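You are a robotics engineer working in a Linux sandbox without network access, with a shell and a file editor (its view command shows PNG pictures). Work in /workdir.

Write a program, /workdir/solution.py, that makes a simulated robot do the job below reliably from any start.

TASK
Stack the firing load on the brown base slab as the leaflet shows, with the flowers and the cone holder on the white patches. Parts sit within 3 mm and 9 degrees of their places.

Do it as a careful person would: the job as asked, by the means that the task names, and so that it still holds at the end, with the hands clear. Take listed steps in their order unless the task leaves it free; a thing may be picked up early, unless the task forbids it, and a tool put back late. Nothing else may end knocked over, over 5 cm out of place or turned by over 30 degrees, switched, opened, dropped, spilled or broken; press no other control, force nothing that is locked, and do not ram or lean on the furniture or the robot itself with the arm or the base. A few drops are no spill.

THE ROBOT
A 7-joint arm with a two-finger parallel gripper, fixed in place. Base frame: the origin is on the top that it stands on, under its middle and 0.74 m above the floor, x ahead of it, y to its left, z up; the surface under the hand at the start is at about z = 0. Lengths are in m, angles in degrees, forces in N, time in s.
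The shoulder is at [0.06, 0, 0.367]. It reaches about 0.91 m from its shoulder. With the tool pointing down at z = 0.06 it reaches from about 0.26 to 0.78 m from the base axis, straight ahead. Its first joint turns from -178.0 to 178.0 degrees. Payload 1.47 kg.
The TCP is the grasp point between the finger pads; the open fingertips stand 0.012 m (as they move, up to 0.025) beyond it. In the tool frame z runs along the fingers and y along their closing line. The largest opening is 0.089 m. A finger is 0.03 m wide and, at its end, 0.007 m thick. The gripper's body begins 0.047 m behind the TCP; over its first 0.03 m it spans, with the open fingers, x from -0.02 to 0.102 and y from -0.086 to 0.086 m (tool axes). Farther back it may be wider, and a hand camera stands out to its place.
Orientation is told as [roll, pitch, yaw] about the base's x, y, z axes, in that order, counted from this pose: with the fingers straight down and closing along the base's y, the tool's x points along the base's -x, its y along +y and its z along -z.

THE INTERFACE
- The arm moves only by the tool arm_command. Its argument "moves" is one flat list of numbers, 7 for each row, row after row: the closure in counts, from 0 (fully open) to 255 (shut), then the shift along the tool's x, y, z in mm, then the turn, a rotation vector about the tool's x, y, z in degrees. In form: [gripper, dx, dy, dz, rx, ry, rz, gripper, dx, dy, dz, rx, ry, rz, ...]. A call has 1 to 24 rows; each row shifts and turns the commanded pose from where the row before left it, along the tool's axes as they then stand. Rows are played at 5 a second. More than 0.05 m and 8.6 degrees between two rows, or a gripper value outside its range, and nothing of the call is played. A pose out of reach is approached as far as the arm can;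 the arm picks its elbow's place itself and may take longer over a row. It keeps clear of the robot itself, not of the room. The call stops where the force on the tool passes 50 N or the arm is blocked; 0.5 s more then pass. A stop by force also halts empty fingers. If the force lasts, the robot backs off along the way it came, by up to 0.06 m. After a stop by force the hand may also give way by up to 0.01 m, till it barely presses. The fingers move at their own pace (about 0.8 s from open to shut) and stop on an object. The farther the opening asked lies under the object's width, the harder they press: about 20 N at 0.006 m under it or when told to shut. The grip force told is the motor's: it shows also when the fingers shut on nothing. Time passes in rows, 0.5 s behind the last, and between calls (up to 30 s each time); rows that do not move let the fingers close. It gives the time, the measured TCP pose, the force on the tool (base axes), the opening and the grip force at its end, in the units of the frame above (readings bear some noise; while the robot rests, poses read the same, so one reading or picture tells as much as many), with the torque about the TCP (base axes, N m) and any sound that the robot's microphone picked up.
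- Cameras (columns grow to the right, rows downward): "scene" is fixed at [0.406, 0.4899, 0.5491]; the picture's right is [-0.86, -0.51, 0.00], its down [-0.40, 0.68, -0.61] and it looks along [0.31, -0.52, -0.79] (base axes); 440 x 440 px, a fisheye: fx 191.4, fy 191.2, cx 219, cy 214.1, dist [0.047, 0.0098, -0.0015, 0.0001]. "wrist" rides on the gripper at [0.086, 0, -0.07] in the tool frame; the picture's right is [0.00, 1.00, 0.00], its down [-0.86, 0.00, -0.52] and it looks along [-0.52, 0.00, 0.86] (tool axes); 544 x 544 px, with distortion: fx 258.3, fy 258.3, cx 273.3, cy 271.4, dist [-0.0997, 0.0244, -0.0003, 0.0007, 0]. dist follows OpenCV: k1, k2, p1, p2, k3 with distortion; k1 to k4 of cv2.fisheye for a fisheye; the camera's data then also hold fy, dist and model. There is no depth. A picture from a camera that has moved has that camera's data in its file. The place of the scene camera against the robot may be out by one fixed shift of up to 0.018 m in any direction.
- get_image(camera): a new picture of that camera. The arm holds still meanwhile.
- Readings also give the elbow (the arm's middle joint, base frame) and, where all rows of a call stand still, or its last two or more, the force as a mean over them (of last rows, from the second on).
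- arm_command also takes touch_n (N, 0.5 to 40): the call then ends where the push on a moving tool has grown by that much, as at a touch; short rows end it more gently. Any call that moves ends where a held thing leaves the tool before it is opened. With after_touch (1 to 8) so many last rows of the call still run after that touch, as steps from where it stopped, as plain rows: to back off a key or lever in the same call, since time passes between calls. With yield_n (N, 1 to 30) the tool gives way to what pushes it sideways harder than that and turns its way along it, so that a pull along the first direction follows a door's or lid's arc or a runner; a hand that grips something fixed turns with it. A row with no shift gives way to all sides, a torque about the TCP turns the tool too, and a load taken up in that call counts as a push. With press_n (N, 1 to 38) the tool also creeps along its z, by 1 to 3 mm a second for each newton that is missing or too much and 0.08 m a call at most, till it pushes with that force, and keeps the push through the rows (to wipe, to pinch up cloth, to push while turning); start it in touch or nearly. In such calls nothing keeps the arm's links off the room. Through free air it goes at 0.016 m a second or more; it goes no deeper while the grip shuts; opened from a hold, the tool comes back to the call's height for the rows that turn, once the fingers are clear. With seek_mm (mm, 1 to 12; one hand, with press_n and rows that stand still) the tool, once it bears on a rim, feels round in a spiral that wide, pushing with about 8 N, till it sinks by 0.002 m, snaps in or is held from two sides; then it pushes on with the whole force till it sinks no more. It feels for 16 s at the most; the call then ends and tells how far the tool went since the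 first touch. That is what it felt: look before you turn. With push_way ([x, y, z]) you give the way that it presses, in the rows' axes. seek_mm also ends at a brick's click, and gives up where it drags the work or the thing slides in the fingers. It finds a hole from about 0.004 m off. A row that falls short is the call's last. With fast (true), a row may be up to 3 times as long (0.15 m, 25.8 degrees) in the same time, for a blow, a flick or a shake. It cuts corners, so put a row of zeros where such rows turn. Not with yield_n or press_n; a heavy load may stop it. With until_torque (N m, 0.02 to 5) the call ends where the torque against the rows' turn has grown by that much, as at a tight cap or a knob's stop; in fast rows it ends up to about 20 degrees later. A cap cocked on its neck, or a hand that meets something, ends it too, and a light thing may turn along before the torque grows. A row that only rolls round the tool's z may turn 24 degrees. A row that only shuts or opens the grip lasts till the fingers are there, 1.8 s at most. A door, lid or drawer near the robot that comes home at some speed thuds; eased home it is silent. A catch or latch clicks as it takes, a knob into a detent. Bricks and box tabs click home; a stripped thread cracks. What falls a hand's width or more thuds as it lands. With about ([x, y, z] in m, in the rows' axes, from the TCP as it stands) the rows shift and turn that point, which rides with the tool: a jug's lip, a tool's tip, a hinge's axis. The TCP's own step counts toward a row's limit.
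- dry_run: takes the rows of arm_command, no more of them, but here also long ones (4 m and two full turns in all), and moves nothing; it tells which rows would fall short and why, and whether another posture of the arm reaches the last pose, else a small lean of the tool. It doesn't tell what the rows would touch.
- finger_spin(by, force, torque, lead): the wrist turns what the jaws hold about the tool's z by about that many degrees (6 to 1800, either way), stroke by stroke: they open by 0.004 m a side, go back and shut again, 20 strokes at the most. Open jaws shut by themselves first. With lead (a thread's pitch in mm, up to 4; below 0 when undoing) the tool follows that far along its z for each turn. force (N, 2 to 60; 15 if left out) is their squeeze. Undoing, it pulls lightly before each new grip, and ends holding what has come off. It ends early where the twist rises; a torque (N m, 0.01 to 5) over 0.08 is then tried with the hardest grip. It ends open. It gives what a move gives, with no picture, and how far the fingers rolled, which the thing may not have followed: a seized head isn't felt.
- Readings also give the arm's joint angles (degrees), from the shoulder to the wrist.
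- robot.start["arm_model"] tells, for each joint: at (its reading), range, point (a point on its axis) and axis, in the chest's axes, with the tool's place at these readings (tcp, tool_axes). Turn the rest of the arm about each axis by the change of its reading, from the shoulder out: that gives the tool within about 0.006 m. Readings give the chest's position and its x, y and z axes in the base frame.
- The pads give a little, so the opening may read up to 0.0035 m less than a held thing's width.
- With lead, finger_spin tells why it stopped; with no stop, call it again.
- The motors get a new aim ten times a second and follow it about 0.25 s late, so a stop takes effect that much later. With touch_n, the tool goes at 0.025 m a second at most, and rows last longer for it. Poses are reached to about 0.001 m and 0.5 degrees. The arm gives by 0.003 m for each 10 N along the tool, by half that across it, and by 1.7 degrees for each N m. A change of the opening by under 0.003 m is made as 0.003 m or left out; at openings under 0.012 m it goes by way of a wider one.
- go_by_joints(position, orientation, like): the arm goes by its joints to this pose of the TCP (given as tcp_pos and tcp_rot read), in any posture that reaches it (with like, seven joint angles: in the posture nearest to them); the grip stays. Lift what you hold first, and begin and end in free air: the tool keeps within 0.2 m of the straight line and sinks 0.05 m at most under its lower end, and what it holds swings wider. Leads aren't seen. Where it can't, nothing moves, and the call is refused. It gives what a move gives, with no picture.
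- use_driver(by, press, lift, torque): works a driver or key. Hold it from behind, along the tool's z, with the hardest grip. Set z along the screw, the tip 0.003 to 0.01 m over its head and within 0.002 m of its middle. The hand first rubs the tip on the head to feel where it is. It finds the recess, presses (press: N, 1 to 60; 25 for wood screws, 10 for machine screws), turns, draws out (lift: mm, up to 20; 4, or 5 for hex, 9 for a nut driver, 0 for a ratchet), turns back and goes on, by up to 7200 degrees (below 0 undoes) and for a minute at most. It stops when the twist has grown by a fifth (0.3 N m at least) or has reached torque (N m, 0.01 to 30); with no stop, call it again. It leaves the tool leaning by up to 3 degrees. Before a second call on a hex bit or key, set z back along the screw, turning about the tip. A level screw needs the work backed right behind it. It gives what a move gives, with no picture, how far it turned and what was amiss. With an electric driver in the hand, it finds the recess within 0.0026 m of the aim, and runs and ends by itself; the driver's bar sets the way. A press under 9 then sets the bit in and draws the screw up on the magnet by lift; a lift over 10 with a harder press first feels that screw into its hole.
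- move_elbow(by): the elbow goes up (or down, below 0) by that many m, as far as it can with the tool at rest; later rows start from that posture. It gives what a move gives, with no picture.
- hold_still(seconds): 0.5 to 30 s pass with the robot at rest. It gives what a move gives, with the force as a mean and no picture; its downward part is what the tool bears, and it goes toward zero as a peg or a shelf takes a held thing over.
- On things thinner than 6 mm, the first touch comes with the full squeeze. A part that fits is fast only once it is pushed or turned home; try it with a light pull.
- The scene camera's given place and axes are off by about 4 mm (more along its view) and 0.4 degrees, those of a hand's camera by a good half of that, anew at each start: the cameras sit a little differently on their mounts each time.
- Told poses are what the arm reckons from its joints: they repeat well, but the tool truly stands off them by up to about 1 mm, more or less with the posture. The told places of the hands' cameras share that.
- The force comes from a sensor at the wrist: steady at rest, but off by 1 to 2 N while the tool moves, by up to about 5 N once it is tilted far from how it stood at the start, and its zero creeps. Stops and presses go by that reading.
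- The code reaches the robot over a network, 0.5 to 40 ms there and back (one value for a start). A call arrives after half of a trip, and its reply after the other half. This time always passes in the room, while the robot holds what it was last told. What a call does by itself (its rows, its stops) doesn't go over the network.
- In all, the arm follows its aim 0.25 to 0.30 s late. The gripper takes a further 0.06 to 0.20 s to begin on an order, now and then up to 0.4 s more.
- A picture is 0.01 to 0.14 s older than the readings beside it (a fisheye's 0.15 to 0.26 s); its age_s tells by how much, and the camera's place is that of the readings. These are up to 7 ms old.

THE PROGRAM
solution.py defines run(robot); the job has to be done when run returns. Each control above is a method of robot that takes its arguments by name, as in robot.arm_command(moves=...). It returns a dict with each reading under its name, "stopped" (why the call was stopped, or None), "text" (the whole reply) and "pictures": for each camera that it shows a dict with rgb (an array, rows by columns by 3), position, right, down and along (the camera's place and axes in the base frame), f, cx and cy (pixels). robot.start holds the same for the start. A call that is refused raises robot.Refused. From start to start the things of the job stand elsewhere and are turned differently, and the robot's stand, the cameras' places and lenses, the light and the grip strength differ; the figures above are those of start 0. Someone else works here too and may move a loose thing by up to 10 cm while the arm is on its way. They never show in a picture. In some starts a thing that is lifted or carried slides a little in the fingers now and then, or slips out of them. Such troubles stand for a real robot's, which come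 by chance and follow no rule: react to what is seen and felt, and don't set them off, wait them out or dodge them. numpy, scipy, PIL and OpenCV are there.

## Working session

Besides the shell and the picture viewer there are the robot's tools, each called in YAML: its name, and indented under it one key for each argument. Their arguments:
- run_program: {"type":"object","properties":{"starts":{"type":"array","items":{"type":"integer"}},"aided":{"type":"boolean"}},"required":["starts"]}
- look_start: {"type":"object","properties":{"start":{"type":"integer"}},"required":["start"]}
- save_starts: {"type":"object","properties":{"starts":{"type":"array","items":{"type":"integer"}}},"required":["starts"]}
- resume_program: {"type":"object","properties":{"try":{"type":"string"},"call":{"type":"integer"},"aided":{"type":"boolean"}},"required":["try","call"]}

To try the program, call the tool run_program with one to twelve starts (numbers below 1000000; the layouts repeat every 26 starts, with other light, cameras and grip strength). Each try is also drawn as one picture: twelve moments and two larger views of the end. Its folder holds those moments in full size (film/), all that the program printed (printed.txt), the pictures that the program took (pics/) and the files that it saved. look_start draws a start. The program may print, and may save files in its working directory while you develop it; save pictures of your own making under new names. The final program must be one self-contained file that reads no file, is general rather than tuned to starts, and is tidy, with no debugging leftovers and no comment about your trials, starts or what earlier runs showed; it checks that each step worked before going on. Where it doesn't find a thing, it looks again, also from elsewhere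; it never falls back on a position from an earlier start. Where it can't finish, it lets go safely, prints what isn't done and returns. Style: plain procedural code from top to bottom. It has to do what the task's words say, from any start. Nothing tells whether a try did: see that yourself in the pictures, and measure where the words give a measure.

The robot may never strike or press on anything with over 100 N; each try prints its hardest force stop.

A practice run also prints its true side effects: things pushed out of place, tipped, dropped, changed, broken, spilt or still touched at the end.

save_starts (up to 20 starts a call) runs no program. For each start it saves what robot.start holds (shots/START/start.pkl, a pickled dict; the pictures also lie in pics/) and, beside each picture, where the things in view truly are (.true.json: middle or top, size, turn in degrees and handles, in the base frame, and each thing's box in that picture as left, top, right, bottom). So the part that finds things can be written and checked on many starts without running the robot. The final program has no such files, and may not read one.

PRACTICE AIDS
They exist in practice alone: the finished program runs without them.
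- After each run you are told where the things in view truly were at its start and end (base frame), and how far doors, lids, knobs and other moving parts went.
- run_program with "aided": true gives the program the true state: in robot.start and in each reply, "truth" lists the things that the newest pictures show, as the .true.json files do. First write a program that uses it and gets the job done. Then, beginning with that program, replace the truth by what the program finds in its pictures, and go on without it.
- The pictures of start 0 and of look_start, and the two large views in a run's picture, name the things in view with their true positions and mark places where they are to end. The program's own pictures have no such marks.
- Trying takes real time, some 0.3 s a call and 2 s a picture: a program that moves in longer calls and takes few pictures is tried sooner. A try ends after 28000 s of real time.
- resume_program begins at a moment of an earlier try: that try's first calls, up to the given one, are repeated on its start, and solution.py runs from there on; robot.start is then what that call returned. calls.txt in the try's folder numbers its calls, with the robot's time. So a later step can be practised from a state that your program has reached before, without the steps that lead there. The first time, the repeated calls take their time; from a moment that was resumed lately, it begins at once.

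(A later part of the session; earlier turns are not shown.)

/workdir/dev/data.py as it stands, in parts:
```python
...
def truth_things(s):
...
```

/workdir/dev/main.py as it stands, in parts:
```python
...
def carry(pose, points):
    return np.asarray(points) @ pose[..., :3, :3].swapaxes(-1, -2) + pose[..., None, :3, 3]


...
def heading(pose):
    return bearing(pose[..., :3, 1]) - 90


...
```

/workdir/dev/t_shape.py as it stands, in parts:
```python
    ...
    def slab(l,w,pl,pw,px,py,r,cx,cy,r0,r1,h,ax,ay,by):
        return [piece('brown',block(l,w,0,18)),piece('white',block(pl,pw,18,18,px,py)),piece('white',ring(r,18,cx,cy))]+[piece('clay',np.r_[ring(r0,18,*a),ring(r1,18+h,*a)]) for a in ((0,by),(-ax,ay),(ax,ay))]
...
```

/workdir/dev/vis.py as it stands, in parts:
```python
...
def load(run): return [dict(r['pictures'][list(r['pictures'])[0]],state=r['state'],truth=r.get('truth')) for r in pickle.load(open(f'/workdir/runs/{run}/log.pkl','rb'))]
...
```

```bash
cd /workdir/dev; cat p5_job.py
```

```text
# ------------------------------------------------------------------ planning a transfer

# Per kind or family, standing upright:
#   opening, width  the fingers' opening for the approach, and the least width in the grip
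#   lows            the heights that the lowest finger corner may have, each with its price
#   band            the heights between which the pads hold
#   seat, leeway    how deep it goes into its seat, and how far off its place it may be left
#   give            how far it may shift and turn in the fingers, where that has to be measured
GRIPS = {
    'flower': dict(opening=62, width=38, lows={2.5: 0, 11.5: 14}, band=(17, 27), seat=0, leeway=1.2,
                   give=(3, 3, 0, 0, 0, 0)),
    'holder': dict(opening=36, width=26, lows={2.5: 0}, band=(2, 14), seat=0, leeway=1.2),
    'cone': dict(opening=26, width=14, lows={14.5: 0}, band=(14, 26), seat=SOCKET_DEPTH, leeway=3,
                 give=(1, 0, 0, 0, 0, 0)),
    'tall prop': dict(opening=38, width=25, lows={43: 0}, band=(43, 70), seat=9, leeway=3),
    'short prop': dict(opening=38, width=25, lows={25: 0}, band=(25, 52), seat=9, leeway=3),
    'board': dict(opening=35, width=24, lows={-4: 0, 1: 100}, band=(0, 9), seat=18, leeway=3,
                  give=(1, 0.5, 3, 0, 4, 1)),
}
BOARD_BAR = -2.75
PITCHES = np.arange(-66, 49, 6)


def grip_of(thing):
    return GRIPS.get(thing['kind']) or GRIPS[family(thing['kind'])]


def fingers_for(thing):
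    return finger_points(grip_of(thing)['opening'], grip_of(thing)['width'])


def pinch(rotations, width, centre, band, low):
    """Tool poses with the lowest finger corner at low, and the pads' part within band of a point centred on it."""
    pad = carry(frame(rotation=rotations), grid(np.arange(-15, 16), [0], fingertip(width) - np.arange(37)))
    heights = low - pad[..., 2].min(-1)
    touching = (abs(pad[..., 2] + heights[..., None] - centre[2]) < band)[..., None] + 1e-9
    places = centre - (pad * touching).sum(-2) / touching.sum(-2)
    places[..., 2] = heights
    return frame(places, rotations)


def grasp_poses(thing):
    """Tool poses that grip a thing across its axis, by variant, yaw and pitch, and each variant's price."""
    grip, pose = grip_of(thing), thing['pose']
    centre = np.array([0, BOARD_BAR * (thing['kind'] == 'board'), np.mean(grip['band'])])
    if not upright(thing):
        rotations = attitude(bearing(pose[:3, 2]) + np.array([[0], [180]]), PITCHES)
        return np.array([pinch(rotations, grip['width'], at, 4, max(lowest(thing), at[2] - grip['width'] / 2) + 1.5)
                         for at in carry(pose, [centre, (0, 0, 10)])]), [0, 25]
    yaws = np.arange(0, 360, 15 if is_round(thing) else 180)[:, None]
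    variants = grid(list(grip['lows']), (0, -4, 4, -8, 8) if thing['kind'] == 'board' else [0])
    poses = np.array([pinch(attitude(skew + yaws, PITCHES), grip['width'], centre, np.ptp(grip['band']) / 2, low)
                      for low, skew in variants])
    if family(thing['kind']) == 'cone':  # between a flat side and the edge opposite, which is twice as far out
        poses[..., :3, 3] += poses[..., :3, 1] * (2.33 * np.cos(np.radians(yaws)))[..., None]
    return pose @ poses, [grip['lows'][low] + 3 * abs(skew) for low, skew in variants]


def lean_cost(poses):
    return (180 - tilt(poses)) / 3


def grasp_options(job, thing):
    """The tool's poses in a thing's frame in which it can be picked up, and their costs."""
    poses, prices = grasp_poses(thing)
    cost = awkwardness(poses, apart_from(job, thing), fingers_for(thing)) + lean_cost(poses)
    cost += np.reshape(prices, (-1, 1, 1))
    for failed in job['failed']:
        cost += 40 * np.exp(-np.linalg.norm(((poses - failed) * (100, 100, 100, 1))[..., :3, :], axis=(-2, -1)) / 30)
    usable = np.isfinite(cost)
    if is_round(thing):
        usable &= (cost == cost.min((0, 1))) & (cost < cost.min() + 40)
    return np.linalg.inv(thing['pose']) @ poses[usable], cost[usable]


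def best_transfer(job, thing, options, targets, prices=0):
    """The cheapest of the grasps and target poses as (cost, grasp, target)."""
    grasps, cost = options
    if not len(grasps):
        return np.inf, None, None
    poses = targets @ grasps[:, None]
    cost = cost[:, None] + prices + lean_cost(poses) + awkwardness(poses, apart_from(job, thing), fingers_for(thing))
    grasp, target = np.unravel_index(cost.argmin(), cost.shape)
    return cost.min(), grasps[grasp], targets[target]


def free_spots(job, thing):
    """The roomiest few spots on the mat within easy reach; for a board, the vacant rails."""
    if thing['kind'] == 'board':
        spots = carry(job['mat'], RAILS)
        return spots[height_at(height_map(apart_from(job, thing)), spots) == 12]
    room = cv2.distanceTransform((height_map(apart_from(job, thing)) == 12).astype(np.uint8), cv2.DIST_L2, 5) * CELL
    spots = carry(job['mat'], grid(np.arange(-400, 401, 10), np.arange(-150, 151, 10), [12]))
    merit = np.minimum(height_at(room, spots), 80) - abs(np.hypot(*(spots - LINKS[0])[:, :2].T) - 480) / 10
    merit[height_at(room, spots) < np.abs(corners_of(thing['kind'])[:, :2]).max() + 15] = -np.inf
    chosen = []
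    while len(chosen) < 5 and np.isfinite(merit.max()):
        chosen.append(spots[merit.argmax()])
        merit[np.linalg.norm(spots - chosen[-1], axis=1) < 60] = -np.inf
    return np.array(chosen).reshape(-1, 3)


def in_the_way(job, thing, targets):
    """The loose neighbour that makes a thing hard to move and is easier to pick up itself, if any."""
    def effort(without):
        rest = dict(job, things=[other for other in job['things'] if not any(other is gone for gone in without)])
        options = grasp_options(rest, thing)
        return min(best_transfer(rest, thing, options, targets)[:1] if upright(thing) else options[1], default=np.inf)

    near = [other for other in apart_from(job, thing) if is_loose(other) and other['kind'] != 'board'
            and distance(other['pose'], thing['pose']) < 220]
    now = min(effort([]), 1000)
    if now < 50 or effort(near) > now - 25:
        return None
    # Whose absence helps most counts first, then who hinders most when all the others are gone.
    merits = [-min(effort([other]), now) + min(effort([rest for rest in near if rest is not other]), now) / 2
              - grasp_options(job, other)[1].min(initial=5000) for other in near]
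    return near[np.argmax(merits)]


def plan_set_down(job, thing, options):
    """A grasp and a pose on the mat: upright if it can be, else lying so that it can be stood up next."""
    spots = free_spots(job, thing)
    require(len(spots), f"there is no free spot for the {thing['kind']}")
    yaws = heading(job['mat']) + np.arange(0, 360, 180 if thing['kind'] == 'board' else 30)
    turns = frame(spots[:, None], turn('z', yaws)).reshape(-1, 4, 4)
    cost, grasp, target = best_transfer(job, thing, options, turns)
    if cost < 120 or upright(thing):
        require(np.isfinite(cost), f"the {thing['kind']} cannot be set down")
        return grasp, target
    lying = turns @ resting(thing['kind'], thing['pose'][:3, :3])
    head_first = np.array([grasp_poses(dict(thing, pose=pose))[0][0, 0, 2] for pose in lying])
    prices = awkwardness(head_first, apart_from(job, thing), fingers_for(thing))
    cost, grasp, target = best_transfer(job, thing, options, lying, prices)
    require(np.isfinite(cost), f"the {thing['kind']} cannot be picked up")
    return grasp, target


# ------------------------------------------------------------------ picking and placing

def pick(job, thing, grasp):
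    grip = grip_of(thing)
    job['failed'].append(thing['pose'] @ grasp)
    set_opening(job, grip['opening'])
    travel(job, raised(thing['pose'] @ grasp, 65))
    require(confirm(job, thing, [snap(job)]), f"the {thing['kind']} is not where it was seen")
    goal = thing['pose'] @ grasp
    reach_for(job, raised(goal, 60))
    if glide(job, goal, step=6, touch_n=5):
        glide(job, raised(job['aim'], 1.5))
    require(distance(job['tool'], goal) < 7, f"the fingers did not get round the {thing['kind']}")
    shortfall = np.linalg.inv(goal) @ job['tool'][:, 3]
    if thing['kind'] == 'board':  # gripped askew, it turns to lie flat on the pads
        grasp = frame(rotation=turn('z', -wrapped(2 * heading(grasp)) / 2)) @ grasp
    set_opening(job, 0)
    require(grip['width'] - 5 < job['width'] < grip['opening'] - 6, f"the fingers missed the {thing['kind']}")
    job['failed'].pop()
    thing.update(grasp=grasp @ frame(shortfall[:3] * (1, 0, 1)), width=job['width'], sunk=0)
    job['held'] = thing
    reach_for(job, raised(job['aim'], 30) if upright(thing) else job['aim'] @ frame((0, 0, -30)), step=15)


def measure_grasp(job, view):
    """Find how the held thing sits in the fingers now; a board may even have slid down and tipped."""
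    thing = job['held']
    if 'give' not in grip_of(thing):
        return
    pivot = frame(carry(job['tool'], [(0, 0, 12)])[0], turn('z', heading(job['tool'])))
    held = np.linalg.inv(pivot) @ thing['pose']
    slips = grid(np.arange(0, 25, 4), (0, -7, 7)) if thing['kind'] == 'board' else [(0, 0)]
    fits = [fit(dict(thing, pose=pivot @ frame((0, 0, -slide), turn('y', tip)) @ held), [expectant(view, [])],
                grip_of(thing)['give'], pivot, reaches=(3, 2, 1)) for slide, tip in slips]
    seen = max(fits, key=lambda seen: seen['support'] + 0.12 * (seen is fits[0]))
    if seen['support'] > 0.3 and seen['firm'] > 10:
        thing['grasp'] = np.linalg.inv(seen['pose']) @ job['tool']
        update(job, thing, seen['pose'])


def lower(job, goal, force):
    """Feel down toward a pose and past it; gives how far above it the hand was stopped."""
    require(glide(job, raised(goal, -28), step=3, touch_n=force), f"the {job['held']['kind']} found nothing to rest on")
    return job['tool'][2, 3] - goal[2, 3]


def seat(job, goal, depth):
    """Put the held thing down, depth into its seat; where it lands high, try a little to each side.

    The second try is on the rim on purpose, since a thing that has slid in the fingers lands high everywhere.
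    """
    force, rim = 8 if job['held']['kind'] == 'board' else 4, depth
    sides = np.r_[[(0, 0, 0), (5, 0, 0), (0, 0, 0)], ring(1.5, 0, corners=4)[[2, 0, 1, 3]], ring(3, 0, corners=8)]
    for side in sides @ turn('z', heading(goal) + 90).T:
        aim = frame(side) @ goal
        reach_for(job, raised(aim, job['aim'][2, 3] - goal[2, 3]))
        gap = lower(job, aim, force)
        if rim - depth + 2.5 < gap < rim - 1:
            gap = lower(job, aim, force + 4)
        if gap < rim - 0.4 * depth or not depth:
            return
        rim = max(rim, gap)
        reach_for(job, raised(job['aim'], depth + 2), step=10)
    raise RuntimeError(f"the {job['held']['kind']} did not go into its seat")


def release(job, pose):
    """Leave the held thing in this pose and draw the hand up."""
    thing, job['held'] = job['held'], None
    update(job, thing, pose)
    set_opening(job, grip_of(thing)['opening'])
    reach_for(job, raised(job['aim'], 50), step=15)


def set_down(job, target):
    """Put the held thing on the mat."""
    thing = job['held']
    travel(job, raised(target @ thing['grasp'], 35))
    measure_grasp(job, snap(job))
    goal = target @ thing['grasp']
    if not postures(np.array([goal, raised(goal, 50)]), job['joints'])[1].all():  # it has tipped in the fingers
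        goal = frame(goal[:3, 3], job['aim'][:3, :3])
    seat(job, goal, 0)
    release(job, target)
    thing['studied'] = False


def let_go(job):
    """Free the hand and raise it: what it holds goes on the mat, or else straight down till it touches."""
    thing = job['held']
    try:
        if thing:
            set_down(job, plan_set_down(job, thing, (thing['grasp'][None], np.zeros(1)))[1])
    except (RuntimeError, job['robot'].Refused):
        if job['held']:
            job['held'] = None
            glide(job, raised(job['aim'], -job['aim'][2, 3]), step=5, touch_n=6)
    if job['grip'] == 255:
        set_opening(job, job['width'] + 14)
    glide(job, raised(job['aim'], max(280 - job['aim'][2, 3], 0)), step=25)


# ------------------------------------------------------------------ the job

# The leaflet's steps: what goes where on which base.
STEPS = ([('rose', 'slab', (55, 28, 18)), ('holder', 'slab', (0, -42, 18))]
         + [(f'{colour} cone', 'holder', (*socket, 4)) for colour, socket in zip(('green', 'white', 'blue'), SOCKETS)]
         + [('tall prop', 'slab', (*pin, 18)) for pin in PINS]
         + [('board', 'slab', (0, 0, 88)), ('dahlia', 'board', (-54, 18, 9)), ('peony', 'board', (54, 18, 9))]
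         + [('short prop', 'board', (*pin, 9)) for pin in PINS]
         + [('board', 'board', (0, 0, 61))])
CHECKED_BEFORE = [step for before, step in zip(STEPS, STEPS[1:])
                  if family(step[0]) in ('holder', 'prop', 'board') and step[0] != before[0]]


def base_of(job, step):
    bases = [thing for thing in job['things'] if thing['kind'] == step[1] and not is_loose(thing)]
    require(bases, f'no {step[1]} is to be seen')
    return bases[0]


def steps_left(job):
    return [step for step in STEPS if not any('base' in thing and thing['step'] == step for thing in job['things'])]


def ideal_pose(thing):
    return ideal_pose(thing['base']) @ frame(thing['step'][2]) if 'base' in thing else thing['pose']


def place_on(base, step):
    """A step's place on its base, drawn toward its ideal place as far as a seat's play allows."""
    place = base['pose'] @ frame(step[2])
    error = (ideal_pose(base) @ frame(step[2]) - place)[:3, 3]
    return frame(error * 0.7 / max(np.linalg.norm(error), 0.7)) @ place


def misplacement(thing):
    """How far a stacked thing is off its place on its base, counting its twist where that matters."""
    error = np.linalg.inv(thing['base']['pose'] @ frame(thing['step'][2])) @ thing['pose']
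    twist = 0 if is_round(thing) else abs(wrapped(heading(error)))
    return np.linalg.norm(error[:3, 3]) + twist / 3


def props_on(job, base):
    return [thing for thing in job['things'] if family(thing['kind']) == 'prop' and thing.get('base') is base]


def sits_well(job, thing, views):
    """Whether a stacked thing is in its place; the leeway grows with each try, and once props hem it in."""
    if family(thing['kind']) == 'prop' and not could_be_there(thing, views):
        return False
    leeway = grip_of(thing)['leeway'] + 0.2 * job['tries'].count(thing['step'])
    if props_on(job, thing['base']):
        leeway = max(leeway, 2.7)
    return confirm(job, thing, views) and misplacement(thing) < leeway


def check_level(job, newest=None):
    """Look over the top level of the stack from two sides; what doesn't sit well counts as loose again."""
    boards = [thing for thing in job['things'] if thing['kind'] == 'board' and not is_loose(thing)]
    base = max(boards or [base_of(job, STEPS[0])], key=lambda thing: thing['pose'][2, 3])
    views = [look_at(job, middle(base), 250, facing(base) + turned, 5) for turned in (-80, 80)]
    confirm(job, base, views)
    level = [thing for thing in job['things'] if rests_on(thing, base) or thing is newest]
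    for thing in sorted(level, key=lambda thing: thing['pose'][2, 3]):
        if not sits_well(job, thing, views):
            del thing['base']


def check_props(job, base):
    """With the board already in the hand, see that the props still stand to bear it; in doubt, from two sides."""
    point, props = raised(base['pose'], 70)[:3, 3], props_on(job, base)
    views = [look_past_board(job, point, heading(job['mat']) + 180)]
    if any(refit(job, prop, views)['support'] < 0.38 for prop in props):
        views.append(look_past_board(job, point, heading(job['mat'])))
        require(all(could_be_there(prop, views) for prop in props), 'a prop no longer stands')


def put_in_place(job, thing, base, step, spin):
    """Carry the held thing to its place, seat it, and see whether it sits well."""
    depth = grip_of(thing)['seat']
    if thing['kind'] == 'board':
        check_props(job, base)
    travel(job, raised(place_on(base, step) @ spin @ thing['grasp'], depth + 30))
    view = snap(job)
    measure_grasp(job, view)
    require(thing['kind'] == 'board' or confirm(job, base, [view]), f"the {base['kind']} is not where it was seen")
    seat(job, place_on(base, step) @ spin @ thing['grasp'], depth)
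    release(job, place_on(base, step) @ spin)
    thing.update(base=base, step=step, sunk=SOCKET_DEPTH * (base['kind'] == 'holder'))
    job['tries'].append(step)
    views = [snap(job)]
    if not (thing['kind'] == 'board' or confirm(job, base, views)) or not sits_well(job, thing, views):
        check_level(job, thing)


def urgency(job, thing, cost):
    """What the growing stack would make harder to pick up goes first; else what costs least."""
    fixed, grown = [other for other in job['things'] if not is_loose(other)], [base_of(job, STEPS[0])]
    for kind, base, place in STEPS[:-1]:
        grown.append(dict(kind=kind, pose=next(other for other in grown if other['kind'] == base)['pose'] @ frame(place)))
    now = grasp_options(dict(job, things=fixed), thing)[1].min(initial=1000)
    later = grasp_options(dict(job, things=fixed + grown), thing)[1].min(initial=1000 + 2 * now)
    return later - now - min(cost, 1000) / 100


def is_astray(job, thing):
    """Whether a thing is a loose board that does not lie on its rails."""
    offsets = abs(carry(np.linalg.inv(job['mat']), [thing['pose'][:3, 3]]) - RAILS)
    return thing['kind'] == 'board' and is_loose(thing) and not (offsets < (25, 25, 4)).all(1).any()


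def put_aside(job, thing):
    grasp, target = plan_set_down(job, thing, grasp_options(job, thing))
    pick(job, thing, grasp)
    set_down(job, target)


def advance(job, step):
    """Bring a thing of the step's kind to its place, or first make it easier to pick up."""
    base = base_of(job, step)
    strays = [thing for thing in job['things'] if is_astray(job, thing)]
    if strays and (step[0] != 'board' or distance(strays[0]['pose'], base['pose']) < 190):  # it may cover something
        study(job, strays[0])
        put_aside(job, strays[0])
        return take_stock(job)
    loose = [thing for thing in job['things'] if thing['kind'] == step[0] and is_loose(thing)]
    require(loose, f'no {step[0]} is to be seen')
    loose = strays[:1] or [thing for thing in loose if thing.get('step') == step] or loose
    spins = frame(rotation=turn('z', np.arange(0, 360, 15 if family(step[0]) in ROUND else 360)))
    targets = place_on(base, step) @ spins
    plans = [(thing, *best_transfer(job, thing, grasp_options(job, thing), targets)) for thing in loose if upright(thing)]
    if len(plans) > 1:
        plans.sort(key=lambda plan: urgency(job, *plan[:2]), reverse=True)
    thing, cost, grasp, target = plans[0] if plans else (loose[0], np.inf, None, None)
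    neighbour = in_the_way(job, thing, targets)
    if neighbour:
        thing, cost = neighbour, np.inf
    if not thing.get('studied') and (thing['kind'] in FLOWERS or not upright(thing) or is_astray(job, thing)):
        study(job, thing)
    elif np.isfinite(cost):
        pick(job, thing, grasp)
        put_in_place(job, thing, base, step, np.linalg.inv(targets[0]) @ target)
    else:
        put_aside(job, thing)


def take_stock(job):
    """Find out where everything is, at the start and after a setback."""
    if job['grey'] is None:
        find_workplace(job)
    survey(job)
    require(job['mount'].any(), 'no slab is to be seen')
    left = steps_left(job)
    if left != STEPS:
        check_level(job)
    if left != steps_left(job):
        survey(job)


def stack(job):
    """Work through the steps; each level is checked before props hem it in and before a board covers it."""
    for _ in range(3 * len(STEPS)):
        if steps_left(job) and steps_left(job)[0] in CHECKED_BEFORE:
            check_level(job)
        if not steps_left(job):
            return
        advance(job, steps_left(job)[0])


def run(robot):
    job = dict(robot=robot, held=None, grip=0, grey=None, mount=np.zeros(6), things=[], failed=[], tries=[], setbacks=0)
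    note(job, robot.start, np.eye(4))
    while job['setbacks'] < 16:
        try:
            take_stock(job)
            stack(job)
            break
        except (RuntimeError, robot.Refused) as trouble:
            print('Setback:', trouble)
            job['setbacks'] += 1
            let_go(job)
    let_go(job)
    for kind, base, _ in steps_left(job):
        print(f'Not done: the {kind} is not in its place on the {base}.')
```

```bash
cd /workdir/dev; sed -n 150,170p p2_vision.py; echo ------; cat runlog.py; echo ------; cat t_find3.py; echo ------; cat solution_wrapper.py; echo -----; cat wrap.py; echo ----; cat score.py; cat tr.sh; cat mkresume.sh; ls ../runs | tail -30; nproc
```

```text
        traits = [LABEL[part['colour']], part['slack'], part['flat']]
        found.append(np.c_[points, ways, np.tile(traits, (count, 1))][clear])
    return np.vstack(found)


def match_outline(shape, pose, view, reach):
    """Seek the picture's edges within reach (mm) of the outline; also count the points in sight."""
    samples = outline(shape, pose, view)
    points = carry(pose, samples[:, :3])
    pixels = project(view, points)
    ways = project(view, points + 0.1 * samples[:, 3:6] @ pose[:3, :3].T) - pixels
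    ways /= np.linalg.norm(ways, axis=1, keepdims=True) + 1e-9
    outward = ways[:, ::-1] * (1, -1)
    in_sight = (np.array([labels_at(view, points), lookup(view['labels'], pixels + 3 * outward)]) != LABEL['unseen']).all(0)
    if not in_sight.any():
        return None
    samples, points, pixels, ways, outward = (rows[in_sight] for rows in (samples, points, pixels, ways, outward))
    scale = view['focal'][0] / np.linalg.norm(points - view['pose'][:3, 3], axis=1)
    window = np.clip((reach + 2 * samples[:, 7]) * scale, 1.5, 25)
    steps = np.arange(-np.ceil(window.max()) - 3, np.ceil(window.max()) + 3.1, 0.5)
    lines = pixels[:, None] + steps[:, None] * outward[:, None]
------
import sys,json,glob;sys.path.insert(0,'/workdir/dev')
from data import *
import main as m
def open_run(name):
    d=glob.glob(f'/workdir/runs/{name}*')[0]; L=pickle.load(open(d+'/log.pkl','rb')); L['dir']=d
    L['files']=[f for f in sorted(glob.glob(d+'/pics/*_wrist.png'),key=lambda f:int(f.split('/')[-1].split('_')[0])) if '/000_' not in f]; return L
def view(L,n,mount=None):
    f=L['files'][n-1]; p=json.load(open(f[:-3]+'json')); p['rgb']=cv2.imread(f)[...,::-1].copy()
    v=m.make_view(p,L['mount'] if mount is None else mount,[]); tool=v['told']@np.linalg.inv(m.frame((86,0,-70),AX)); w=width(L,n)
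    v['fingers']=np.split(m.carry(tool,m.finger_points(w,w)),2); v['tool']=tool
    v=m.develop(v,L['mat'],L['grey']); v['n']=n; return v
AX=m.Rotation.from_matrix(np.array([[0,1,0],[-0.857,0,-0.515],[-0.515,0,0.857]]).T).as_matrix()
def width(L,n):
    if 'width' in L: return L['width'][n]
    import re; w=op=89
    for l in open(L['dir']+'/trace.txt'):
        k=re.match(r'\[\d+ p(\d+) \d+s\] (.*)',l)
        if not k or int(k[1])>=n: continue
        if k[2].startswith('PICK'): w=op={'ta':38,'sh':38,'ho':36,'bo':35,'gr':26,'wh':26,'bl':26}.get(k[2][5:7],62)
        elif re.match(r' w\d',k[2]): w=float(k[2][2:])
        elif k[2].startswith(' gap'): w=op
    return w
def show(L,sel,r=80,s=2,cols=5,labels=False,out='/tmp/o.png'):
    ims=[];lab=[]
    for tag,t,ns in L['fits']:
        for n in ns:
            if sel(tag,t,n):
                v=view(L,n); big=t['kind'] in m.FLAT
                for lb in ((False,True) if labels else (False,)):
                    ims.append(cv2.resize(zoom(v,[(t,t['pose'])],v['pose'][:3,3]+100*v['pose'][:3,2],270,1,lb),(2*r*s,)*2,interpolation=cv2.INTER_AREA) if big else zoom(v,[(t,t['pose'])],m.middle(t),r,s,lb)); lab.append(f"{n} {tag} {t['support']:.2f}")
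    mont(ims,out,cols,0,lab)
------
from t_find import *
def true_mat(L):
    T=[t for n in L['truth'] for t in L['truth'][n] or [] if 'ware' in t['name']]
    if T: return m.frame((*np.array(T[0]['centre'][:2])*1000,0),m.turn('z',T[0]['yaw']))
    B={tuple(t['centre']):t for n in range(1,5) for t in L['truth'][n] or [] if 'shelf' in t['name']}; B=list(B.values())
    return m.frame((np.array(B[0]['centre'])+B[1]['centre'])*(500,500,0),m.turn('z',B[0]['yaw']))@m.frame((250,0,0))
def err(true,mat):
    e=np.linalg.inv(true)@mat; return f"({e[0,3]:.0f},{e[1,3]:.0f},{m.wrapped(2*m.heading(e))/2:.0f})"
if __name__=='__main__':
  ims=[]
  for d in sorted(glob.glob('/workdir/runs/037_*')):
    V=raw_views(d,[1,2,3,4]); L=pickle.load(open(d+'/log.pkl','rb')); true=true_mat(L)
    mat=m.find_mat(V); g=m.mat_grey(V,mat if mat is not None else true); W=[m.develop(v,mat if mat is not None else true,g) for v in V]; fx=mat is not None and m.find_leaflet(W,mat)
    print(d[-7:],mat is not None and err(true,mat),'grey',g,m.mat_grey(V,true),'leaf',fx and round(fx[1]['support'],2),'final',L['mat'] is not None and err(true,L['mat']),'start',m.carry(np.linalg.inv(true),[V[0]['pose'][:3,3]])[0].round())
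    if 'start38' in d or 'start42' in d: ims.append(np.hstack([v['rgb'][:460,:,::-1].astype(np.uint8) for v in V]))
  cv2.imwrite('/tmp/o.png',cv2.resize(np.vstack(ims),None,fx=.75,fy=.75,interpolation=cv2.INTER_AREA))
------
import sys; sys.path.insert(0,'/workdir/dev'); import wrap; from wrap import run
-----
import sys,time,pickle,traceback,os,importlib.util
import numpy as np
spec=importlib.util.spec_from_file_location('main',os.environ.get('MAIN','/workdir/dev/main.py')); m=importlib.util.module_from_spec(spec); spec.loader.exec_module(m)
np.set_printoptions(precision=1,suppress=True,linewidth=200)
LOG=dict(fits=[],n=0,calls=0,truth={},time={},err=[]); J={}; STOP=[None]; LIMIT=[1300]
class Done(BaseException): pass
class Proxy:
    def __init__(s,r): s.r=r; s.start=r.start; s.Refused=r.Refused
    def __getattr__(s,k):
        def f(**kw):
            LOG['calls']+=1; t=time.time()
            if LOG['calls']>LIMIT[0] or os.path.exists('/workdir/dev/HALT'): raise Done
            try: out=getattr(s.r,k)(**kw)
            except s.r.Refused as e: say('REFUSED',k,e,np.array(kw.get('like',0))); raise
            LOG['time'][k]=LOG['time'].get(k,0)+time.time()-t
            if k=='get_image': LOG['n']+=1; LOG['truth'][LOG['n']]=out.get('truth')
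            else:
                J['clock']=out['clock']; J['last']=(k,(out['stopped'] or '')[:60],out['tcp_pos'],out['ft_force'],out['width']); J['force']=out['ft_force']
                if out['stopped'] and 'as much as was asked' not in out['stopped']: say('STOP',k,out['stopped'][:200])
                elif 'out of reach' in out['text']: say('OUT OF REACH',out['text'][-160:])
                if 'thud' in out['text'] or 'sound' in out['text'].lower(): say('SOUND',[l for l in out['text'].split('\n') if 'thud' in l or 'sound' in l.lower()][0][-150:])
            return out
        return f
def say(*a):
    s=' '.join(str(x) for x in a); open('trace.txt','a').write(f"[{LOG['calls']} p{LOG['n']} {J.get('clock',0):.0f}s] {s}\n")
def wrap(name,before=None,after=None):
    f=getattr(m,name)
    def g(*a,**k):
        b=before(*a,**k) if before else None
        r=f(*a,**k)
        if after: after(r,b,*a,**k)
        return r
    setattr(m,name,g)
def short(t): return t['kind'].replace(' cone','').replace(' prop','')
def snapped(v,b,job): v['n']=LOG['n']; J['job']=job; LOG.setdefault('width',{})[LOG['n']]=job['width']; LOG.update(mount=job['mount'],grey=job['grey'],mat=job.get('mat'))
wrap('snap',after=snapped)
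def keep(tag,t,views): LOG['fits'].append((tag,{k:t[k] for k in ('kind','pose','sunk','support') if k in t},[v['n'] for v in views]))
def refitted(r,b,job,thing,views,*a,**k):
    if len(views)>3: return
    keep('refit',r,views); say(' ',short(thing),f"s{r['support']:.2f}"+(f"/{r['in_sight']:.0f}" if r['in_sight']<40 else ''),(m.middle(r)-m.middle(thing))[:2])
wrap('refit',after=refitted)
def measured(r,g,job,view):
    t=job['held']; a=job['tool']@np.linalg.inv(g); b=job['tool']@np.linalg.inv(t['grasp']); R=m.turn('z',m.heading(job['tool']))
    f=m.fit(dict(t,pose=b),[m.expectant(view,[])],np.full(6,1e-3),reaches=(1,)); keep('hand',f,[view])
    ry=(m.Rotation.from_matrix(b[:3,:3]@a[:3,:3].T).as_rotvec(degrees=True)@R)[1]
    say(' hand',f"s{f['support']:.2f}",(b[:3,3]-a[:3,3])@R,f'ry{ry:.1f}' if abs(ry)>.05 else '')
wrap('measure_grasp',before=lambda job,view:job['held']['grasp'],after=measured)
wrap('lower',after=lambda r,b,job,goal,force:say(f' gap {r:.1f}',(job['tool']-goal)[:2,3],'' if job['stopped'] else 'NO TOUCH'))
wrap('note',after=lambda r,b,job,reading,goal:LOG['err'].append((LOG['calls'],bool(job['stopped']),(job['tool']-goal)[:3,3],job['tool'][:3,3])))
def picking(job,t,g):
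    T=t['pose']@g; say('PICK',short(t),m.middle(t).round().astype(int),f"y{m.heading(T):.0f} p{-np.degrees(np.arcsin(T[2,0])):.0f}",'' if m.upright(t) else 'lying')
wrap('pick',before=picking,after=lambda r,b,job,t,g:say(f" w{job['width']:.1f}"))
def placed(r,b,job,t,base,step,spin):
    if 'base' not in t: say(' AGAIN')
    else: say(' off',(np.linalg.inv(m.ideal_pose(t))@t['pose'])[:2,3])
    if STOP[0] and STOP[0](job): raise Done
wrap('put_in_place',after=placed)
wrap('require',before=lambda c,t:None if c else say('  REQ',J.get('last')))
wrap('check_level',before=lambda job,*a:say('CHECK'))
wrap('set_down',before=lambda job,T:say(' SET DOWN',T[:3,3],f'tilt {m.tilt(T):.0f}'))
wrap('survey',after=lambda r,b,job:say('survey',', '.join(f"{t['kind']}{'' if m.upright(t) else ' L'} {t['support']:.2f}" for t in job['things'] if m.is_loose(t) and (t.get('support',1)<0.6 or not m.upright(t))),len(job['things'])))
wrap('study',after=lambda r,b,job,t:say('study',t['kind'],f"s{t['support']:.2f} tilt {m.tilt(t['pose']):.0f}"))
wrap('measure_mount',after=lambda r,b,job,*a:say('mount',np.round(job['mount'],2).tolist()))
SAID=[]
def told(*a):
    say('##',*a); print(*a); SAID.append((str(a),len(m.steps_left(J['job'])) if 'job' in J else 0))
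    if len(SAID)>2 and len(set(SAID[-3:]))==1 and a[0]=='Setback:': raise Done
m.print=told
def run(robot):
    t0=time.time()
    try: m.run(Proxy(robot))
    except Done: pass
    except Exception: say(traceback.format_exc()); print(traceback.format_exc()[-600:])
    job=J['job']; LOG['things']=[{k:t[k] for k in ('kind','pose','step') if k in t} for t in job['things']]
    pickle.dump(LOG,open('log.pkl','wb')); print('calls',LOG['calls'],'pics',LOG['n'],f'{time.time()-t0:.0f}s',{k:round(v) for k,v in LOG['time'].items()})
def peeked(r,b,prop,views,length=32):
    if length==32:
        P=m.carry(prop['pose'],m.grid([0],[0],m.corners_of(prop['kind'])[:,2].max()-np.arange(6,32,4))); lab=np.array([m.lookup(v['labels'],m.project(v,P)) for v in views])
        if not r or not (lab==m.LABEL['clay']).any(): say(' THERE?',r,lab.tolist())
wrap('could_be_there',after=peeked)
wrap('check_props',before=lambda job,base:say(' peek'))
import copy
def keep_state(job,step): LOG.setdefault('states',{})[LOG['calls']]=copy.deepcopy({k:v for k,v in job.items() if k!='robot'})
wrap('advance',before=keep_state)
def resume(robot,state,first=None):
    """Go on from a kept state instead of the first take_stock."""
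    take=m.take_stock
    def once(job):
        m.take_stock=take; keep={k:job[k] for k in ('robot','tool','aim','width','joints','stopped')}; job.update(state); job.update(keep); J['job']=job
        if first: first(job)
    m.take_stock=once; run(robot)
----
from runlog import *
import os
def score(d):
    L=pickle.load(open(d+'/log.pkl','rb')); T=[L['truth'][n] for n in sorted(L['truth']) if L['truth'][n]]
    if not T: return
    S=[[t for t in x if 'slab' in t['name']] for x in T]; S=[s[0] for s in S if s][-1]
    if not any(t['kind']=='slab' for t in L['things']): return
    est=[t for t in L['things'] if t['kind']=='slab'][0]['pose']
    yaw=m.heading(est) if abs(m.wrapped(m.heading(est)-S['yaw']))<0.6 else S['yaw']
    bases={'slab':m.frame((*np.array(S['centre'][:2])*1000,12),m.turn('z',yaw))}; out=[]
    for kind,base,at in m.STEPS:
        p=bases[base]@m.frame(at); bases.setdefault(kind,p); c=m.middle(dict(kind=kind,pose=p)) if 'cone' not in kind else m.carry(p,[(0,2.33,29.1)])[0]
        e=None
        for x in T[::-1]:
            cand=[t for t in x if kindof(t['name'])==kind and np.linalg.norm(np.array(t['centre'])*1000-c)<25]
            if cand: t=cand[0]; e=np.array(t['centre'])*1000-c; break
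        if e is None: out.append(kind[:2]+' ??'); continue
        tw=0 if m.family(kind) in m.ROUND else abs(m.wrapped(t['yaw']-yaw))
        out.append(f"{kind[:2]} {np.linalg.norm(e[:2]):.1f}"+(f"z{e[2]:.0f}" if abs(e[2])>1.5 else '')+(f"y{tw:.0f}" if tw>1.5 else '')+(f"t{t['tilt']}" if t.get('tilt',0)>1 else ''))
    print(os.path.basename(d),' '.join(out))
for a in sys.argv[1:]:
    for d in sorted(glob.glob(f'/workdir/runs/{a}*')): score(d)
# compact trace; with V=1 everything, else only what stands out
for d in "$@"; do for r in /workdir/runs/$d*; do echo "== $r"; python3 /workdir/dev/trace.py $r; tail -1 $r/printed.txt | cut -c1-60; done; done
# sh mkresume.sh RUN CALL : solution.py that goes on after a setback at that call
cat > /workdir/solution.py <<END
import sys,pickle; sys.path.insert(0,'/workdir/dev'); import wrap
def run(robot):
    S=pickle.load(open('/workdir/runs/$1/log.pkl','rb'))['states']; state=S[max(c for c in S if c<=$2)]
    def first(job):
        job.update(grip=255,held=None); wrap.m.let_go(job); wrap.m.take_stock(job)
    wrap.resume(robot,state,first)
END
028_start10
029_start23
030_start23
031_start23
032_start26
032_start27
032_start28
032_start29
032_start30
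032_start31
032_start32
032_start33
032_start34
032_start35
032_start36
032_start49
033_start37
034_start29
035_start30
036_start30
037_start31
037_start37
037_start38
037_start40
037_start41
037_start42
037_start43
037_start44
037_start45
037_start46
2
```

```bash
cd /workdir/dev; cat data.py t_find.py | head -90; ls ../shots | tr '\n' ' '; ls ../runs | tr '\n' ' '; python t_find3.py
```

```text
import sys,glob;sys.path.insert(0,'/workdir/dev')
from vis import *
RUNS={int(d.split('start')[1]):d.split('/')[-1] for d in sorted(glob.glob('/workdir/runs/01[01]_start*'))}
RUNS=dict(sorted(RUNS.items()))
def get(s):
    P=load(RUNS[s]); T={}
    for p in P:
        for t in p['truth']:
            k=t['name']
            if not any(np.linalg.norm(np.array(o['centre'])-t['centre'])<0.005 for o in T.get(k,[])): T.setdefault(k,[]).append(t)
    return P,T
def matframe(T):
    if 'kiln ware board' in T: M=T['kiln ware board'][0]; return np.array(M['centre'])*[1,1,0],M['yaw']
    b=T['kiln shelf board']; return (np.array(b[0]['centre'])+b[1]['centre'])/2*[1,1,0]+0.25*ax(b[0]['yaw'])[0],b[0]['yaw']
def truepose(t):
    import main as m
    c=np.array(t['centre'])*1000; return m.frame((c[0],c[1],t.get('foot_top_z',[0.012])[0]*1000),m.turn('z',t['yaw']))
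def overlay(view,things,col=(0,255,0)):
    import main as m
    im=np.ascontiguousarray(view['rgb'].astype(np.uint8)[...,::-1])
    for k,T in things:
        for x,y in m.project(view,m.carry(T,m.outline(m.showing(k if isinstance(k,dict) else dict(kind=k)),T,view)[:,:3])):
            if 0<=x<543 and 0<=y<543: im[int(y+.5),int(x+.5)]=col
    return im
LC=np.array([(0,0,0),(110,110,110),(255,255,255),(0,255,255),(200,150,100),(60,90,120),(0,120,255),(0,0,255),(200,130,255),(0,140,140),(200,0,140),(0,220,0),(255,60,0)],np.uint8)
def views(s):
    import main as m
    P,T=get(s); mo,my=matframe(T); mat=m.frame(mo*1000,m.turn('z',my)); C=pickle.load(open('/workdir/dev/cal.pkl','rb'))[s]
    V=[m.develop(m.make_view(p,C['mount']),mat,C['grey']) for p in P]
    return P,T,mat,V
np.set_printoptions(precision=2,suppress=True,linewidth=200)
def kindof(n):
    for k in ('slab','holder','rose','dahlia','peony','leaflet'):
        if k in n: return k
    if 'shelf' in n: return 'board'
    if 'ware' in n: return 'mat'
    return n.split()[0]+' '+n.split()[-1]
def zoom(view,things,at,r=70,s=3,labels=False):
    import main as m
    c=m.project(view,np.array(at,float)); M=np.array([[s,0,s*(r-c[0])],[0,s,s*(r-c[1])]])
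    src=LC[view['labels']] if labels else (255*(np.clip(view['rgb'],0,255)/255)**0.7).astype(np.uint8)[...,::-1]
    im=cv2.warpAffine(src,M,(2*r*s,2*r*s),flags=cv2.INTER_NEAREST if labels else cv2.INTER_CUBIC)
    for k,T in things:
        for p in m.project(view,m.carry(T,m.outline(m.showing(k if isinstance(k,dict) else dict(kind=k)),T,view)[:,:3])): cv2.circle(im,tuple(int(round(x)) for x in M@[*p,1]),1,(0,255,0),-1)
        a=m.match_outline(m.showing(k if isinstance(k,dict) else dict(kind=k)),T,view,1.5)
        if a:
            for p in a['edges']: cv2.circle(im,tuple(int(round(x)) for x in M@[*p,1]),1,(0,0,255),-1)
    return im

def truth_things(s):
    import main as m,json
    L=[]
    if s in RUNS: L=[t for v in get(s)[1].values() for t in v]
    else:
        for c in ('scene','wrist'):
            for t in json.load(open(f'/workdir/shots/{s}/pics/000_{c}.true.json'))['things']:
                if not any(o['name']==t['name'] and o['centre']==t['centre'] for o in L): L.append(t)
    T={}
    for t in L: T.setdefault(t['name'],[]).append(t)
    mo,my=matframe(T); mat=m.frame(mo*1000,m.turn('z',my)); out=[dict(kind='robot',pose=np.eye(4)),dict(kind='mat',pose=mat)]; leaf=mat@m.frame((0,190,0))
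    for t in L:
        k=kindof(t['name']); c=np.array(t['centre'])*1000
        if k=='leaflet': leaf=m.frame(c*(1,1,0),m.turn('z',t['yaw']))@m.frame((0,-96,0))
        elif k=='mat' or k not in m.SHAPES: pass
        elif 'yaw' not in t: print('odd',t)
        elif t.get('tilt',0)>30:
            l=m.carry(np.linalg.inv(mat),[c])[0]; a=my+(0 if abs(l[0])>415 else 90*np.sign(l[1]))
            out.append(dict(kind=k,pose=m.frame((c[0],c[1],12*(c[2]>20)))@m.resting(k,m.turn('z',a+90)@m.turn('x',t['tilt']))))
        else: out.append(dict(kind=k,pose=truepose(t)))
    return out+[dict(kind='leaflet',pose=leaf)],mat
from runlog import *
def raw_views(d,ns):
    F=[f for f in sorted(glob.glob(d+'/pics/*_wrist.png'),key=lambda f:int(f.split('/')[-1].split('_')[0])) if '/000_' not in f]; V=[]
    for n in ns:
        f=F[n-1]; p=json.load(open(f[:-3]+'json')); p['rgb']=cv2.imread(f)[...,::-1].copy()
        v=m.make_view(p,np.zeros(6),[]); tool=v['told']@np.linalg.inv(m.frame((86,0,-70),AX)); v['fingers']=np.split(m.carry(tool,m.finger_points(89,89)),2); V.append(v)
    return V
if __name__=='__main__':
    V=raw_views('/workdir/runs/033_start37',[1,2,3]); mat=m.find_mat(V); print(mat[:3,3],m.heading(mat)); g=m.mat_grey(V,mat); print(g)
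    V=[m.develop(v,mat,g) for v in V]; print(m.find_leaflet(V,mat))
    cv2.imwrite('/tmp/o.png',np.hstack([LC[v['labels']] for v in V]))
    for s in sorted(int(s) for s in __import__('os').listdir('/workdir/shots')):
        try: T,mat=truth_things(s)
        except Exception as e: print(s,'?'); continue
        st=pickle.load(open(f'/workdir/shots/{s}/start.pkl','rb')); print(s,m.carry(np.linalg.inv(mat),[1000*np.array(st['tcp_pos'])])[0].round(),'robot',np.linalg.inv(mat)[:2,3].round(),round(m.heading(mat)))
0 1 10 11 12 14 15 16 17 18 19 2 20 21 22 23 24 25 3 4 5 6 7 8 9 003_start1 004_start0 005_start0 005_start10 006_start0 007_start0 008_start0 009_start0 010_start1 010_start2 010_start3 011_start0 011_start11 011_start14 011_start17 011_start20 011_start22 011_start25 011_start4 011_start5 011_start6 011_start8 011_start9 012_start0 013_start0 014_start0 014_start9 015_start0 016_start2 016_start8 017_start2 017_start8 018_start14 018_start25 018_start3 018_start8 019_start11 019_start12 019_start22 019_start25 020_start1 020_start23 020_start4 020_start9 021_start23 022_start23 023_start0 023_start17 023_start20 023_start5 023_start6 023_start7 024_start23 025_start23 026_start23 027_start10 027_start15 027_start16 027_start18 027_start19 027_start21 027_start23 027_start24 028_start10 029_start23 030_start23 031_start23 032_start26 032_start27 032_start28 032_start29 032_start30 032_start31 032_start32 032_start33 032_start34 032_start35 032_start36 032_start49 033_start37 034_start29 035_start30 036_start30 037_start31 037_start37 037_start38 037_start40 037_start41 037_start42 037_start43 037_start44 037_start45 037_start46 start31 (9,-2,0) grey [81. 85. 84.] [81. 85. 84.] leaf 0.59 final (1,0,-0) start [239.   8. 500.]
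start37 (0,-4,0) grey [107. 102.  97.] [107. 102.  97.] leaf 0.1 final (1,0,-0) start [204. 120. 500.]
start38 False grey [ 91. 100. 100.] [ 91. 100. 100.] leaf False final (489,193,85) start [402. -11. 500.]
start40 (-1,6,-1) grey [118. 116. 110.] [118. 116. 109.] leaf 0.33 final (1,-0,-0) start [ 61. 356. 500.]
start41 (0,-4,0) grey [86. 84. 78.] [86. 85. 78.] leaf 0.51 final (1,1,-0) start [138. 163. 500.]
start42 (59,3,1) grey [94. 92. 89.] [94. 92. 89.] leaf 0.65 final (57,-0,0) start [451.  96. 500.]
start43 (-8,2,-1) grey [94. 89. 83.] [94. 89. 83.] leaf 0.39 final (0,-1,-0) start [109. 183. 500.]
start44 (6,2,-1) grey [117. 112. 101.] [117. 112. 101.] leaf 0.62 final (0,-1,-0) start [106. 190. 500.]
start45 (4,0,0) grey [150. 139. 120.] [150. 139. 120.] leaf 0.07 final (0,0,0) start [414.   1. 500.]
start46 (6,2,-1) grey [106. 108. 110.] [109. 110. 112.] leaf 0.36 final (1,0,-0) start [486.  -8. 500.]
```

```bash
cd /workdir/dev; cat > t_lay.py <<'E'
from t_find import *
import os
for s in sorted(int(s) for s in os.listdir('/workdir/shots')):
    try: T,mat=truth_things(s)
    except Exception as e: print(s,'?'); continue
    st=pickle.load(open(f'/workdir/shots/{s}/start.pkl','rb')); leaf=[t for t in T if t['kind']=='leaflet'][0]; slab=[t for t in T if t['kind']=='slab']
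    I=np.linalg.inv(mat); tcp=1000*np.array(st['tcp_pos'])
    print(s,'mat',mat[:2,3].round(),round(m.heading(mat)),'tcp',tcp.round(),'in mat',m.carry(I,[tcp])[0,:2].round(),'robot',I[:2,3].round(),'leaf',(I@leaf['pose'])[:2,3].round(),'slab',slab and (I@slab[0]['pose'])[:2,3].round(), 'scene',m.carry(I,[1000*np.array(st['pictures']['scene']['position'])])[0].round())
E
python t_lay.py
```

```text
0 mat [555.  18.] -225 tcp [460. -45. 302.] in mat [ 23. 111.] robot [380. 405.] leaf [-30. 191.] slab [-29.  19.] scene [ 439. -228.  549.]
1 mat [ 513. -202.] 45 tcp [418. 199. 331.] in mat [216. 351.] robot [-220.  506.] leaf [ -0. 190.] slab [22. 23.] scene [422. 561. 554.]
2 mat [621. -52.] -225 tcp [ 415. -205.  339.] in mat [ 37. 253.] robot [476. 402.] leaf [  1. 193.] slab [-22.  12.] scene [789.   9. 706.]
3 mat [626. -53.] -225 tcp [458.  64. 308.] in mat [201.  36.] robot [480. 405.] leaf [ -6. 191.] slab [ 0. 20.] scene [-160.  470.  706.]
4 mat [ 468. -340.] -269 tcp [ 509. -160.  273.] in mat [179. -44.] robot [348. 462.] leaf [  0. 193.] slab [-1. 20.] scene [-298.   62.  553.]
5 mat [554.  22.] -226 tcp [458.  64. 288.] in mat [97. 40.] robot [369. 414.] leaf [-26. 196.] slab [-0. 20.] scene [-361.  565.  724.]
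6 mat [626. -53.] -225 tcp [470.   3. 318.] in mat [149.  71.] robot [480. 405.] leaf [-85. 195.] slab [31. 16.] scene [-145.  460.  564.]
7 mat [625. -50.] -225 tcp [256. 250. 292.] in mat [473.  49.] robot [478. 407.] leaf [  0. 190.] slab [ 0. 21.] scene [ 540. -222.  549.]
8 mat [480. 405.] -180 tcp [305. 292. 279.] in mat [175. 113.] robot [480. 405.] leaf [-38. 196.] slab [ 0. 20.] scene [ 252. -244.  707.]
9 mat [ 450. -421.] 90 tcp [ 293. -425.  277.] in mat [ -4. 158.] robot [421. 450.] leaf [  0. 190.] slab [ 0. 20.] scene [911. 239. 710.]
10 mat [626. -53.] -225 tcp [455. -85. 333.] in mat [ 98. 144.] robot [480. 406.] leaf [  0. 190.] slab [-0. 20.] scene [-139.  468.  561.]
11 mat [430. 455.] -180 tcp [ 40. 532. 304.] in mat [390. -77.] robot [430. 455.] leaf [-101.  196.] slab [-28.   5.] scene [  46. -188.  556.]
12 mat [557.  19.] -224 tcp [355. 262. 288.] in mat [315. -35.] robot [388. 400.] leaf [  0. 190.] slab [ 0. 20.] scene [-233.  470.  560.]
14 mat [ 456. -439.] 89 tcp [ 422. -112.  345.] in mat [327.  40.] robot [431. 464.] leaf [ 59. 189.] slab [ 1. 20.] scene [1077.   81.  709.]
15 mat [430. 455.] -180 tcp [410. 216. 360.] in mat [ 20. 239.] robot [430. 455.] leaf [  0. 189.] slab [ 0. 20.] scene [368. -46. 709.]
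16 mat [429. 455.] -181 tcp [ 84. 356. 294.] in mat [344. 105.] robot [421. 462.] leaf [  0. 190.] slab [-0. 23.] scene [  33. -184.  548.]
17 mat [626. -53.] -225 tcp [463.   9. 293.] in mat [159.  72.] robot [480. 405.] leaf [-21. 194.] slab [ 0. 20.] scene [ 658. -330.  707.]
18 mat [626. -53.] -225 tcp [ 442. -140.  304.] in mat [ 69. 193.] robot [480. 406.] leaf [  0. 190.] slab [-0. 20.] scene [ 644. -340.  550.]
19 mat [634. -51.] -226 tcp [440.  71. 314.] in mat [223.  55.] robot [477. 421.] leaf [  0. 190.] slab [-14.  27.] scene [ 542. -206.  561.]
20 mat [626. -53.] -225 tcp [261. 310. 259.] in mat [515.   1.] robot [480. 405.] leaf [ 21. 196.] slab [ 0. 20.] scene [-147.  471.  708.]
21 mat [619. -47.] -224 tcp [474. 246. 298.] in mat [ 308. -110.] robot [478. 396.] leaf [  0. 190.] slab [-0. 20.] scene [-141.  468.  562.]
22 mat [555.  18.] -225 tcp [332. 243. 264.] in mat [317.  -2.] robot [380. 405.] leaf [-25. 194.] slab [ 0. 20.] scene [802. -88. 705.]
23 mat [626. -53.] -225 tcp [ 434. -161.  299.] in mat [ 59. 213.] robot [480. 406.] leaf [  0. 190.] slab [-66. -43.] scene [671. -91. 551.]
24 mat [626. -53.] -225 tcp [ 399. -247.  341.] in mat [ 23. 298.] robot [480. 406.] leaf [  0. 190.] slab [-0. 20.] scene [895. -75. 716.]
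25 mat [ 518. -213.] 46 tcp [534.   8. 307.] in mat [170. 142.] robot [-207.  521.] leaf [-16. 201.] slab [ 0. 20.] scene [310. 705. 706.]
```

save_starts:
  starts: [5200,5202,5203,5204,5205,5206,5207,5208,5209,5210,5211,5212,5214,5216,5217,5219,5220,5221,5222,5223]

```text
shots/5200: start.pkl, pics/000_scene.true.json, pics/000_wrist.true.json
shots/5202: start.pkl, pics/000_scene.true.json, pics/000_wrist.true.json
shots/5203: start.pkl, pics/000_scene.true.json, pics/000_wrist.true.json
shots/5204: start.pkl, pics/000_scene.true.json, pics/000_wrist.true.json
shots/5205: start.pkl, pics/000_scene.true.json, pics/000_wrist.true.json
shots/5206: start.pkl, pics/000_scene.true.json, pics/000_wrist.true.json
shots/5207: start.pkl, pics/000_scene.true.json, pics/000_wrist.true.json
shots/5208: start.pkl, pics/000_scene.true.json, pics/000_wrist.true.json
shots/5209: start.pkl, pics/000_scene.true.json, pics/000_wrist.true.json
shots/5210: start.pkl, pics/000_scene.true.json, pics/000_wrist.true.json
shots/5211: start.pkl, pics/000_scene.true.json, pics/000_wrist.true.json
shots/5212: start.pkl, pics/000_scene.true.json, pics/000_wrist.true.json
shots/5214: start.pkl, pics/000_scene.true.json, pics/000_wrist.true.json
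shots/5216: start.pkl, pics/000_scene.true.json, pics/000_wrist.true.json
shots/5217: start.pkl, pics/000_scene.true.json, pics/000_wrist.true.json
shots/5219: start.pkl, pics/000_scene.true.json, pics/000_wrist.true.json
shots/5220: start.pkl, pics/000_scene.true.json, pics/000_wrist.true.json
shots/5221: start.pkl, pics/000_scene.true.json, pics/000_wrist.true.json
shots/5222: start.pkl, pics/000_scene.true.json, pics/000_wrist.true.json
shots/5223: start.pkl, pics/000_scene.true.json, pics/000_wrist.true.json
```

save_starts:
  starts: [5226,5228,5229,5230,5231,5232,5233,5234,5235,5236,5237,5238,5240,5242,5243,5245,5246,5247,5248,5249]

```text
shots/5226: start.pkl, pics/000_scene.true.json, pics/000_wrist.true.json
shots/5228: start.pkl, pics/000_scene.true.json, pics/000_wrist.true.json
shots/5229: start.pkl, pics/000_scene.true.json, pics/000_wrist.true.json
shots/5230: start.pkl, pics/000_scene.true.json, pics/000_wrist.true.json
shots/5231: start.pkl, pics/000_scene.true.json, pics/000_wrist.true.json
shots/5232: start.pkl, pics/000_scene.true.json, pics/000_wrist.true.json
shots/5233: start.pkl, pics/000_scene.true.json, pics/000_wrist.true.json
shots/5234: start.pkl, pics/000_scene.true.json, pics/000_wrist.true.json
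shots/5235: start.pkl, pics/000_scene.true.json, pics/000_wrist.true.json
shots/5236: start.pkl, pics/000_scene.true.json, pics/000_wrist.true.json
shots/5237: start.pkl, pics/000_scene.true.json, pics/000_wrist.true.json
shots/5238: start.pkl, pics/000_scene.true.json, pics/000_wrist.true.json
shots/5240: start.pkl, pics/000_scene.true.json, pics/000_wrist.true.json
shots/5242: start.pkl, pics/000_scene.true.json, pics/000_wrist.true.json
shots/5243: start.pkl, pics/000_scene.true.json, pics/000_wrist.true.json
shots/5245: start.pkl, pics/000_scene.true.json, pics/000_wrist.true.json
shots/5246: start.pkl, pics/000_scene.true.json, pics/000_wrist.true.json
shots/5247: start.pkl, pics/000_scene.true.json, pics/000_wrist.true.json
shots/5248: start.pkl, pics/000_scene.true.json, pics/000_wrist.true.json
shots/5249: start.pkl, pics/000_scene.true.json, pics/000_wrist.true.json
```

save_starts:
  starts: [5252,5254,5255,5256,5257,5258,5259,5260,5261,5262,5263,5264,5266,5268,5269,5271,5272,5273,5274,5275]

```text
shots/5252: start.pkl, pics/000_scene.true.json, pics/000_wrist.true.json
shots/5254: start.pkl, pics/000_scene.true.json, pics/000_wrist.true.json
shots/5255: start.pkl, pics/000_scene.true.json, pics/000_wrist.true.json
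shots/5256: start.pkl, pics/000_scene.true.json, pics/000_wrist.true.json
shots/5257: start.pkl, pics/000_scene.true.json, pics/000_wrist.true.json
shots/5258: start.pkl, pics/000_scene.true.json, pics/000_wrist.true.json
shots/5259: start.pkl, pics/000_scene.true.json, pics/000_wrist.true.json
shots/5260: start.pkl, pics/000_scene.true.json, pics/000_wrist.true.json
shots/5261: start.pkl, pics/000_scene.true.json, pics/000_wrist.true.json
shots/5262: start.pkl, pics/000_scene.true.json, pics/000_wrist.true.json
shots/5263: start.pkl, pics/000_scene.true.json, pics/000_wrist.true.json
shots/5264: start.pkl, pics/000_scene.true.json, pics/000_wrist.true.json
shots/5266: start.pkl, pics/000_scene.true.json, pics/000_wrist.true.json
shots/5268: start.pkl, pics/000_scene.true.json, pics/000_wrist.true.json
shots/5269: start.pkl, pics/000_scene.true.json, pics/000_wrist.true.json
shots/5271: start.pkl, pics/000_scene.true.json, pics/000_wrist.true.json
shots/5272: start.pkl, pics/000_scene.true.json, pics/000_wrist.true.json
shots/5273: start.pkl, pics/000_scene.true.json, pics/000_wrist.true.json
shots/5274: start.pkl, pics/000_scene.true.json, pics/000_wrist.true.json
shots/5275: start.pkl, pics/000_scene.true.json, pics/000_wrist.true.json
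```

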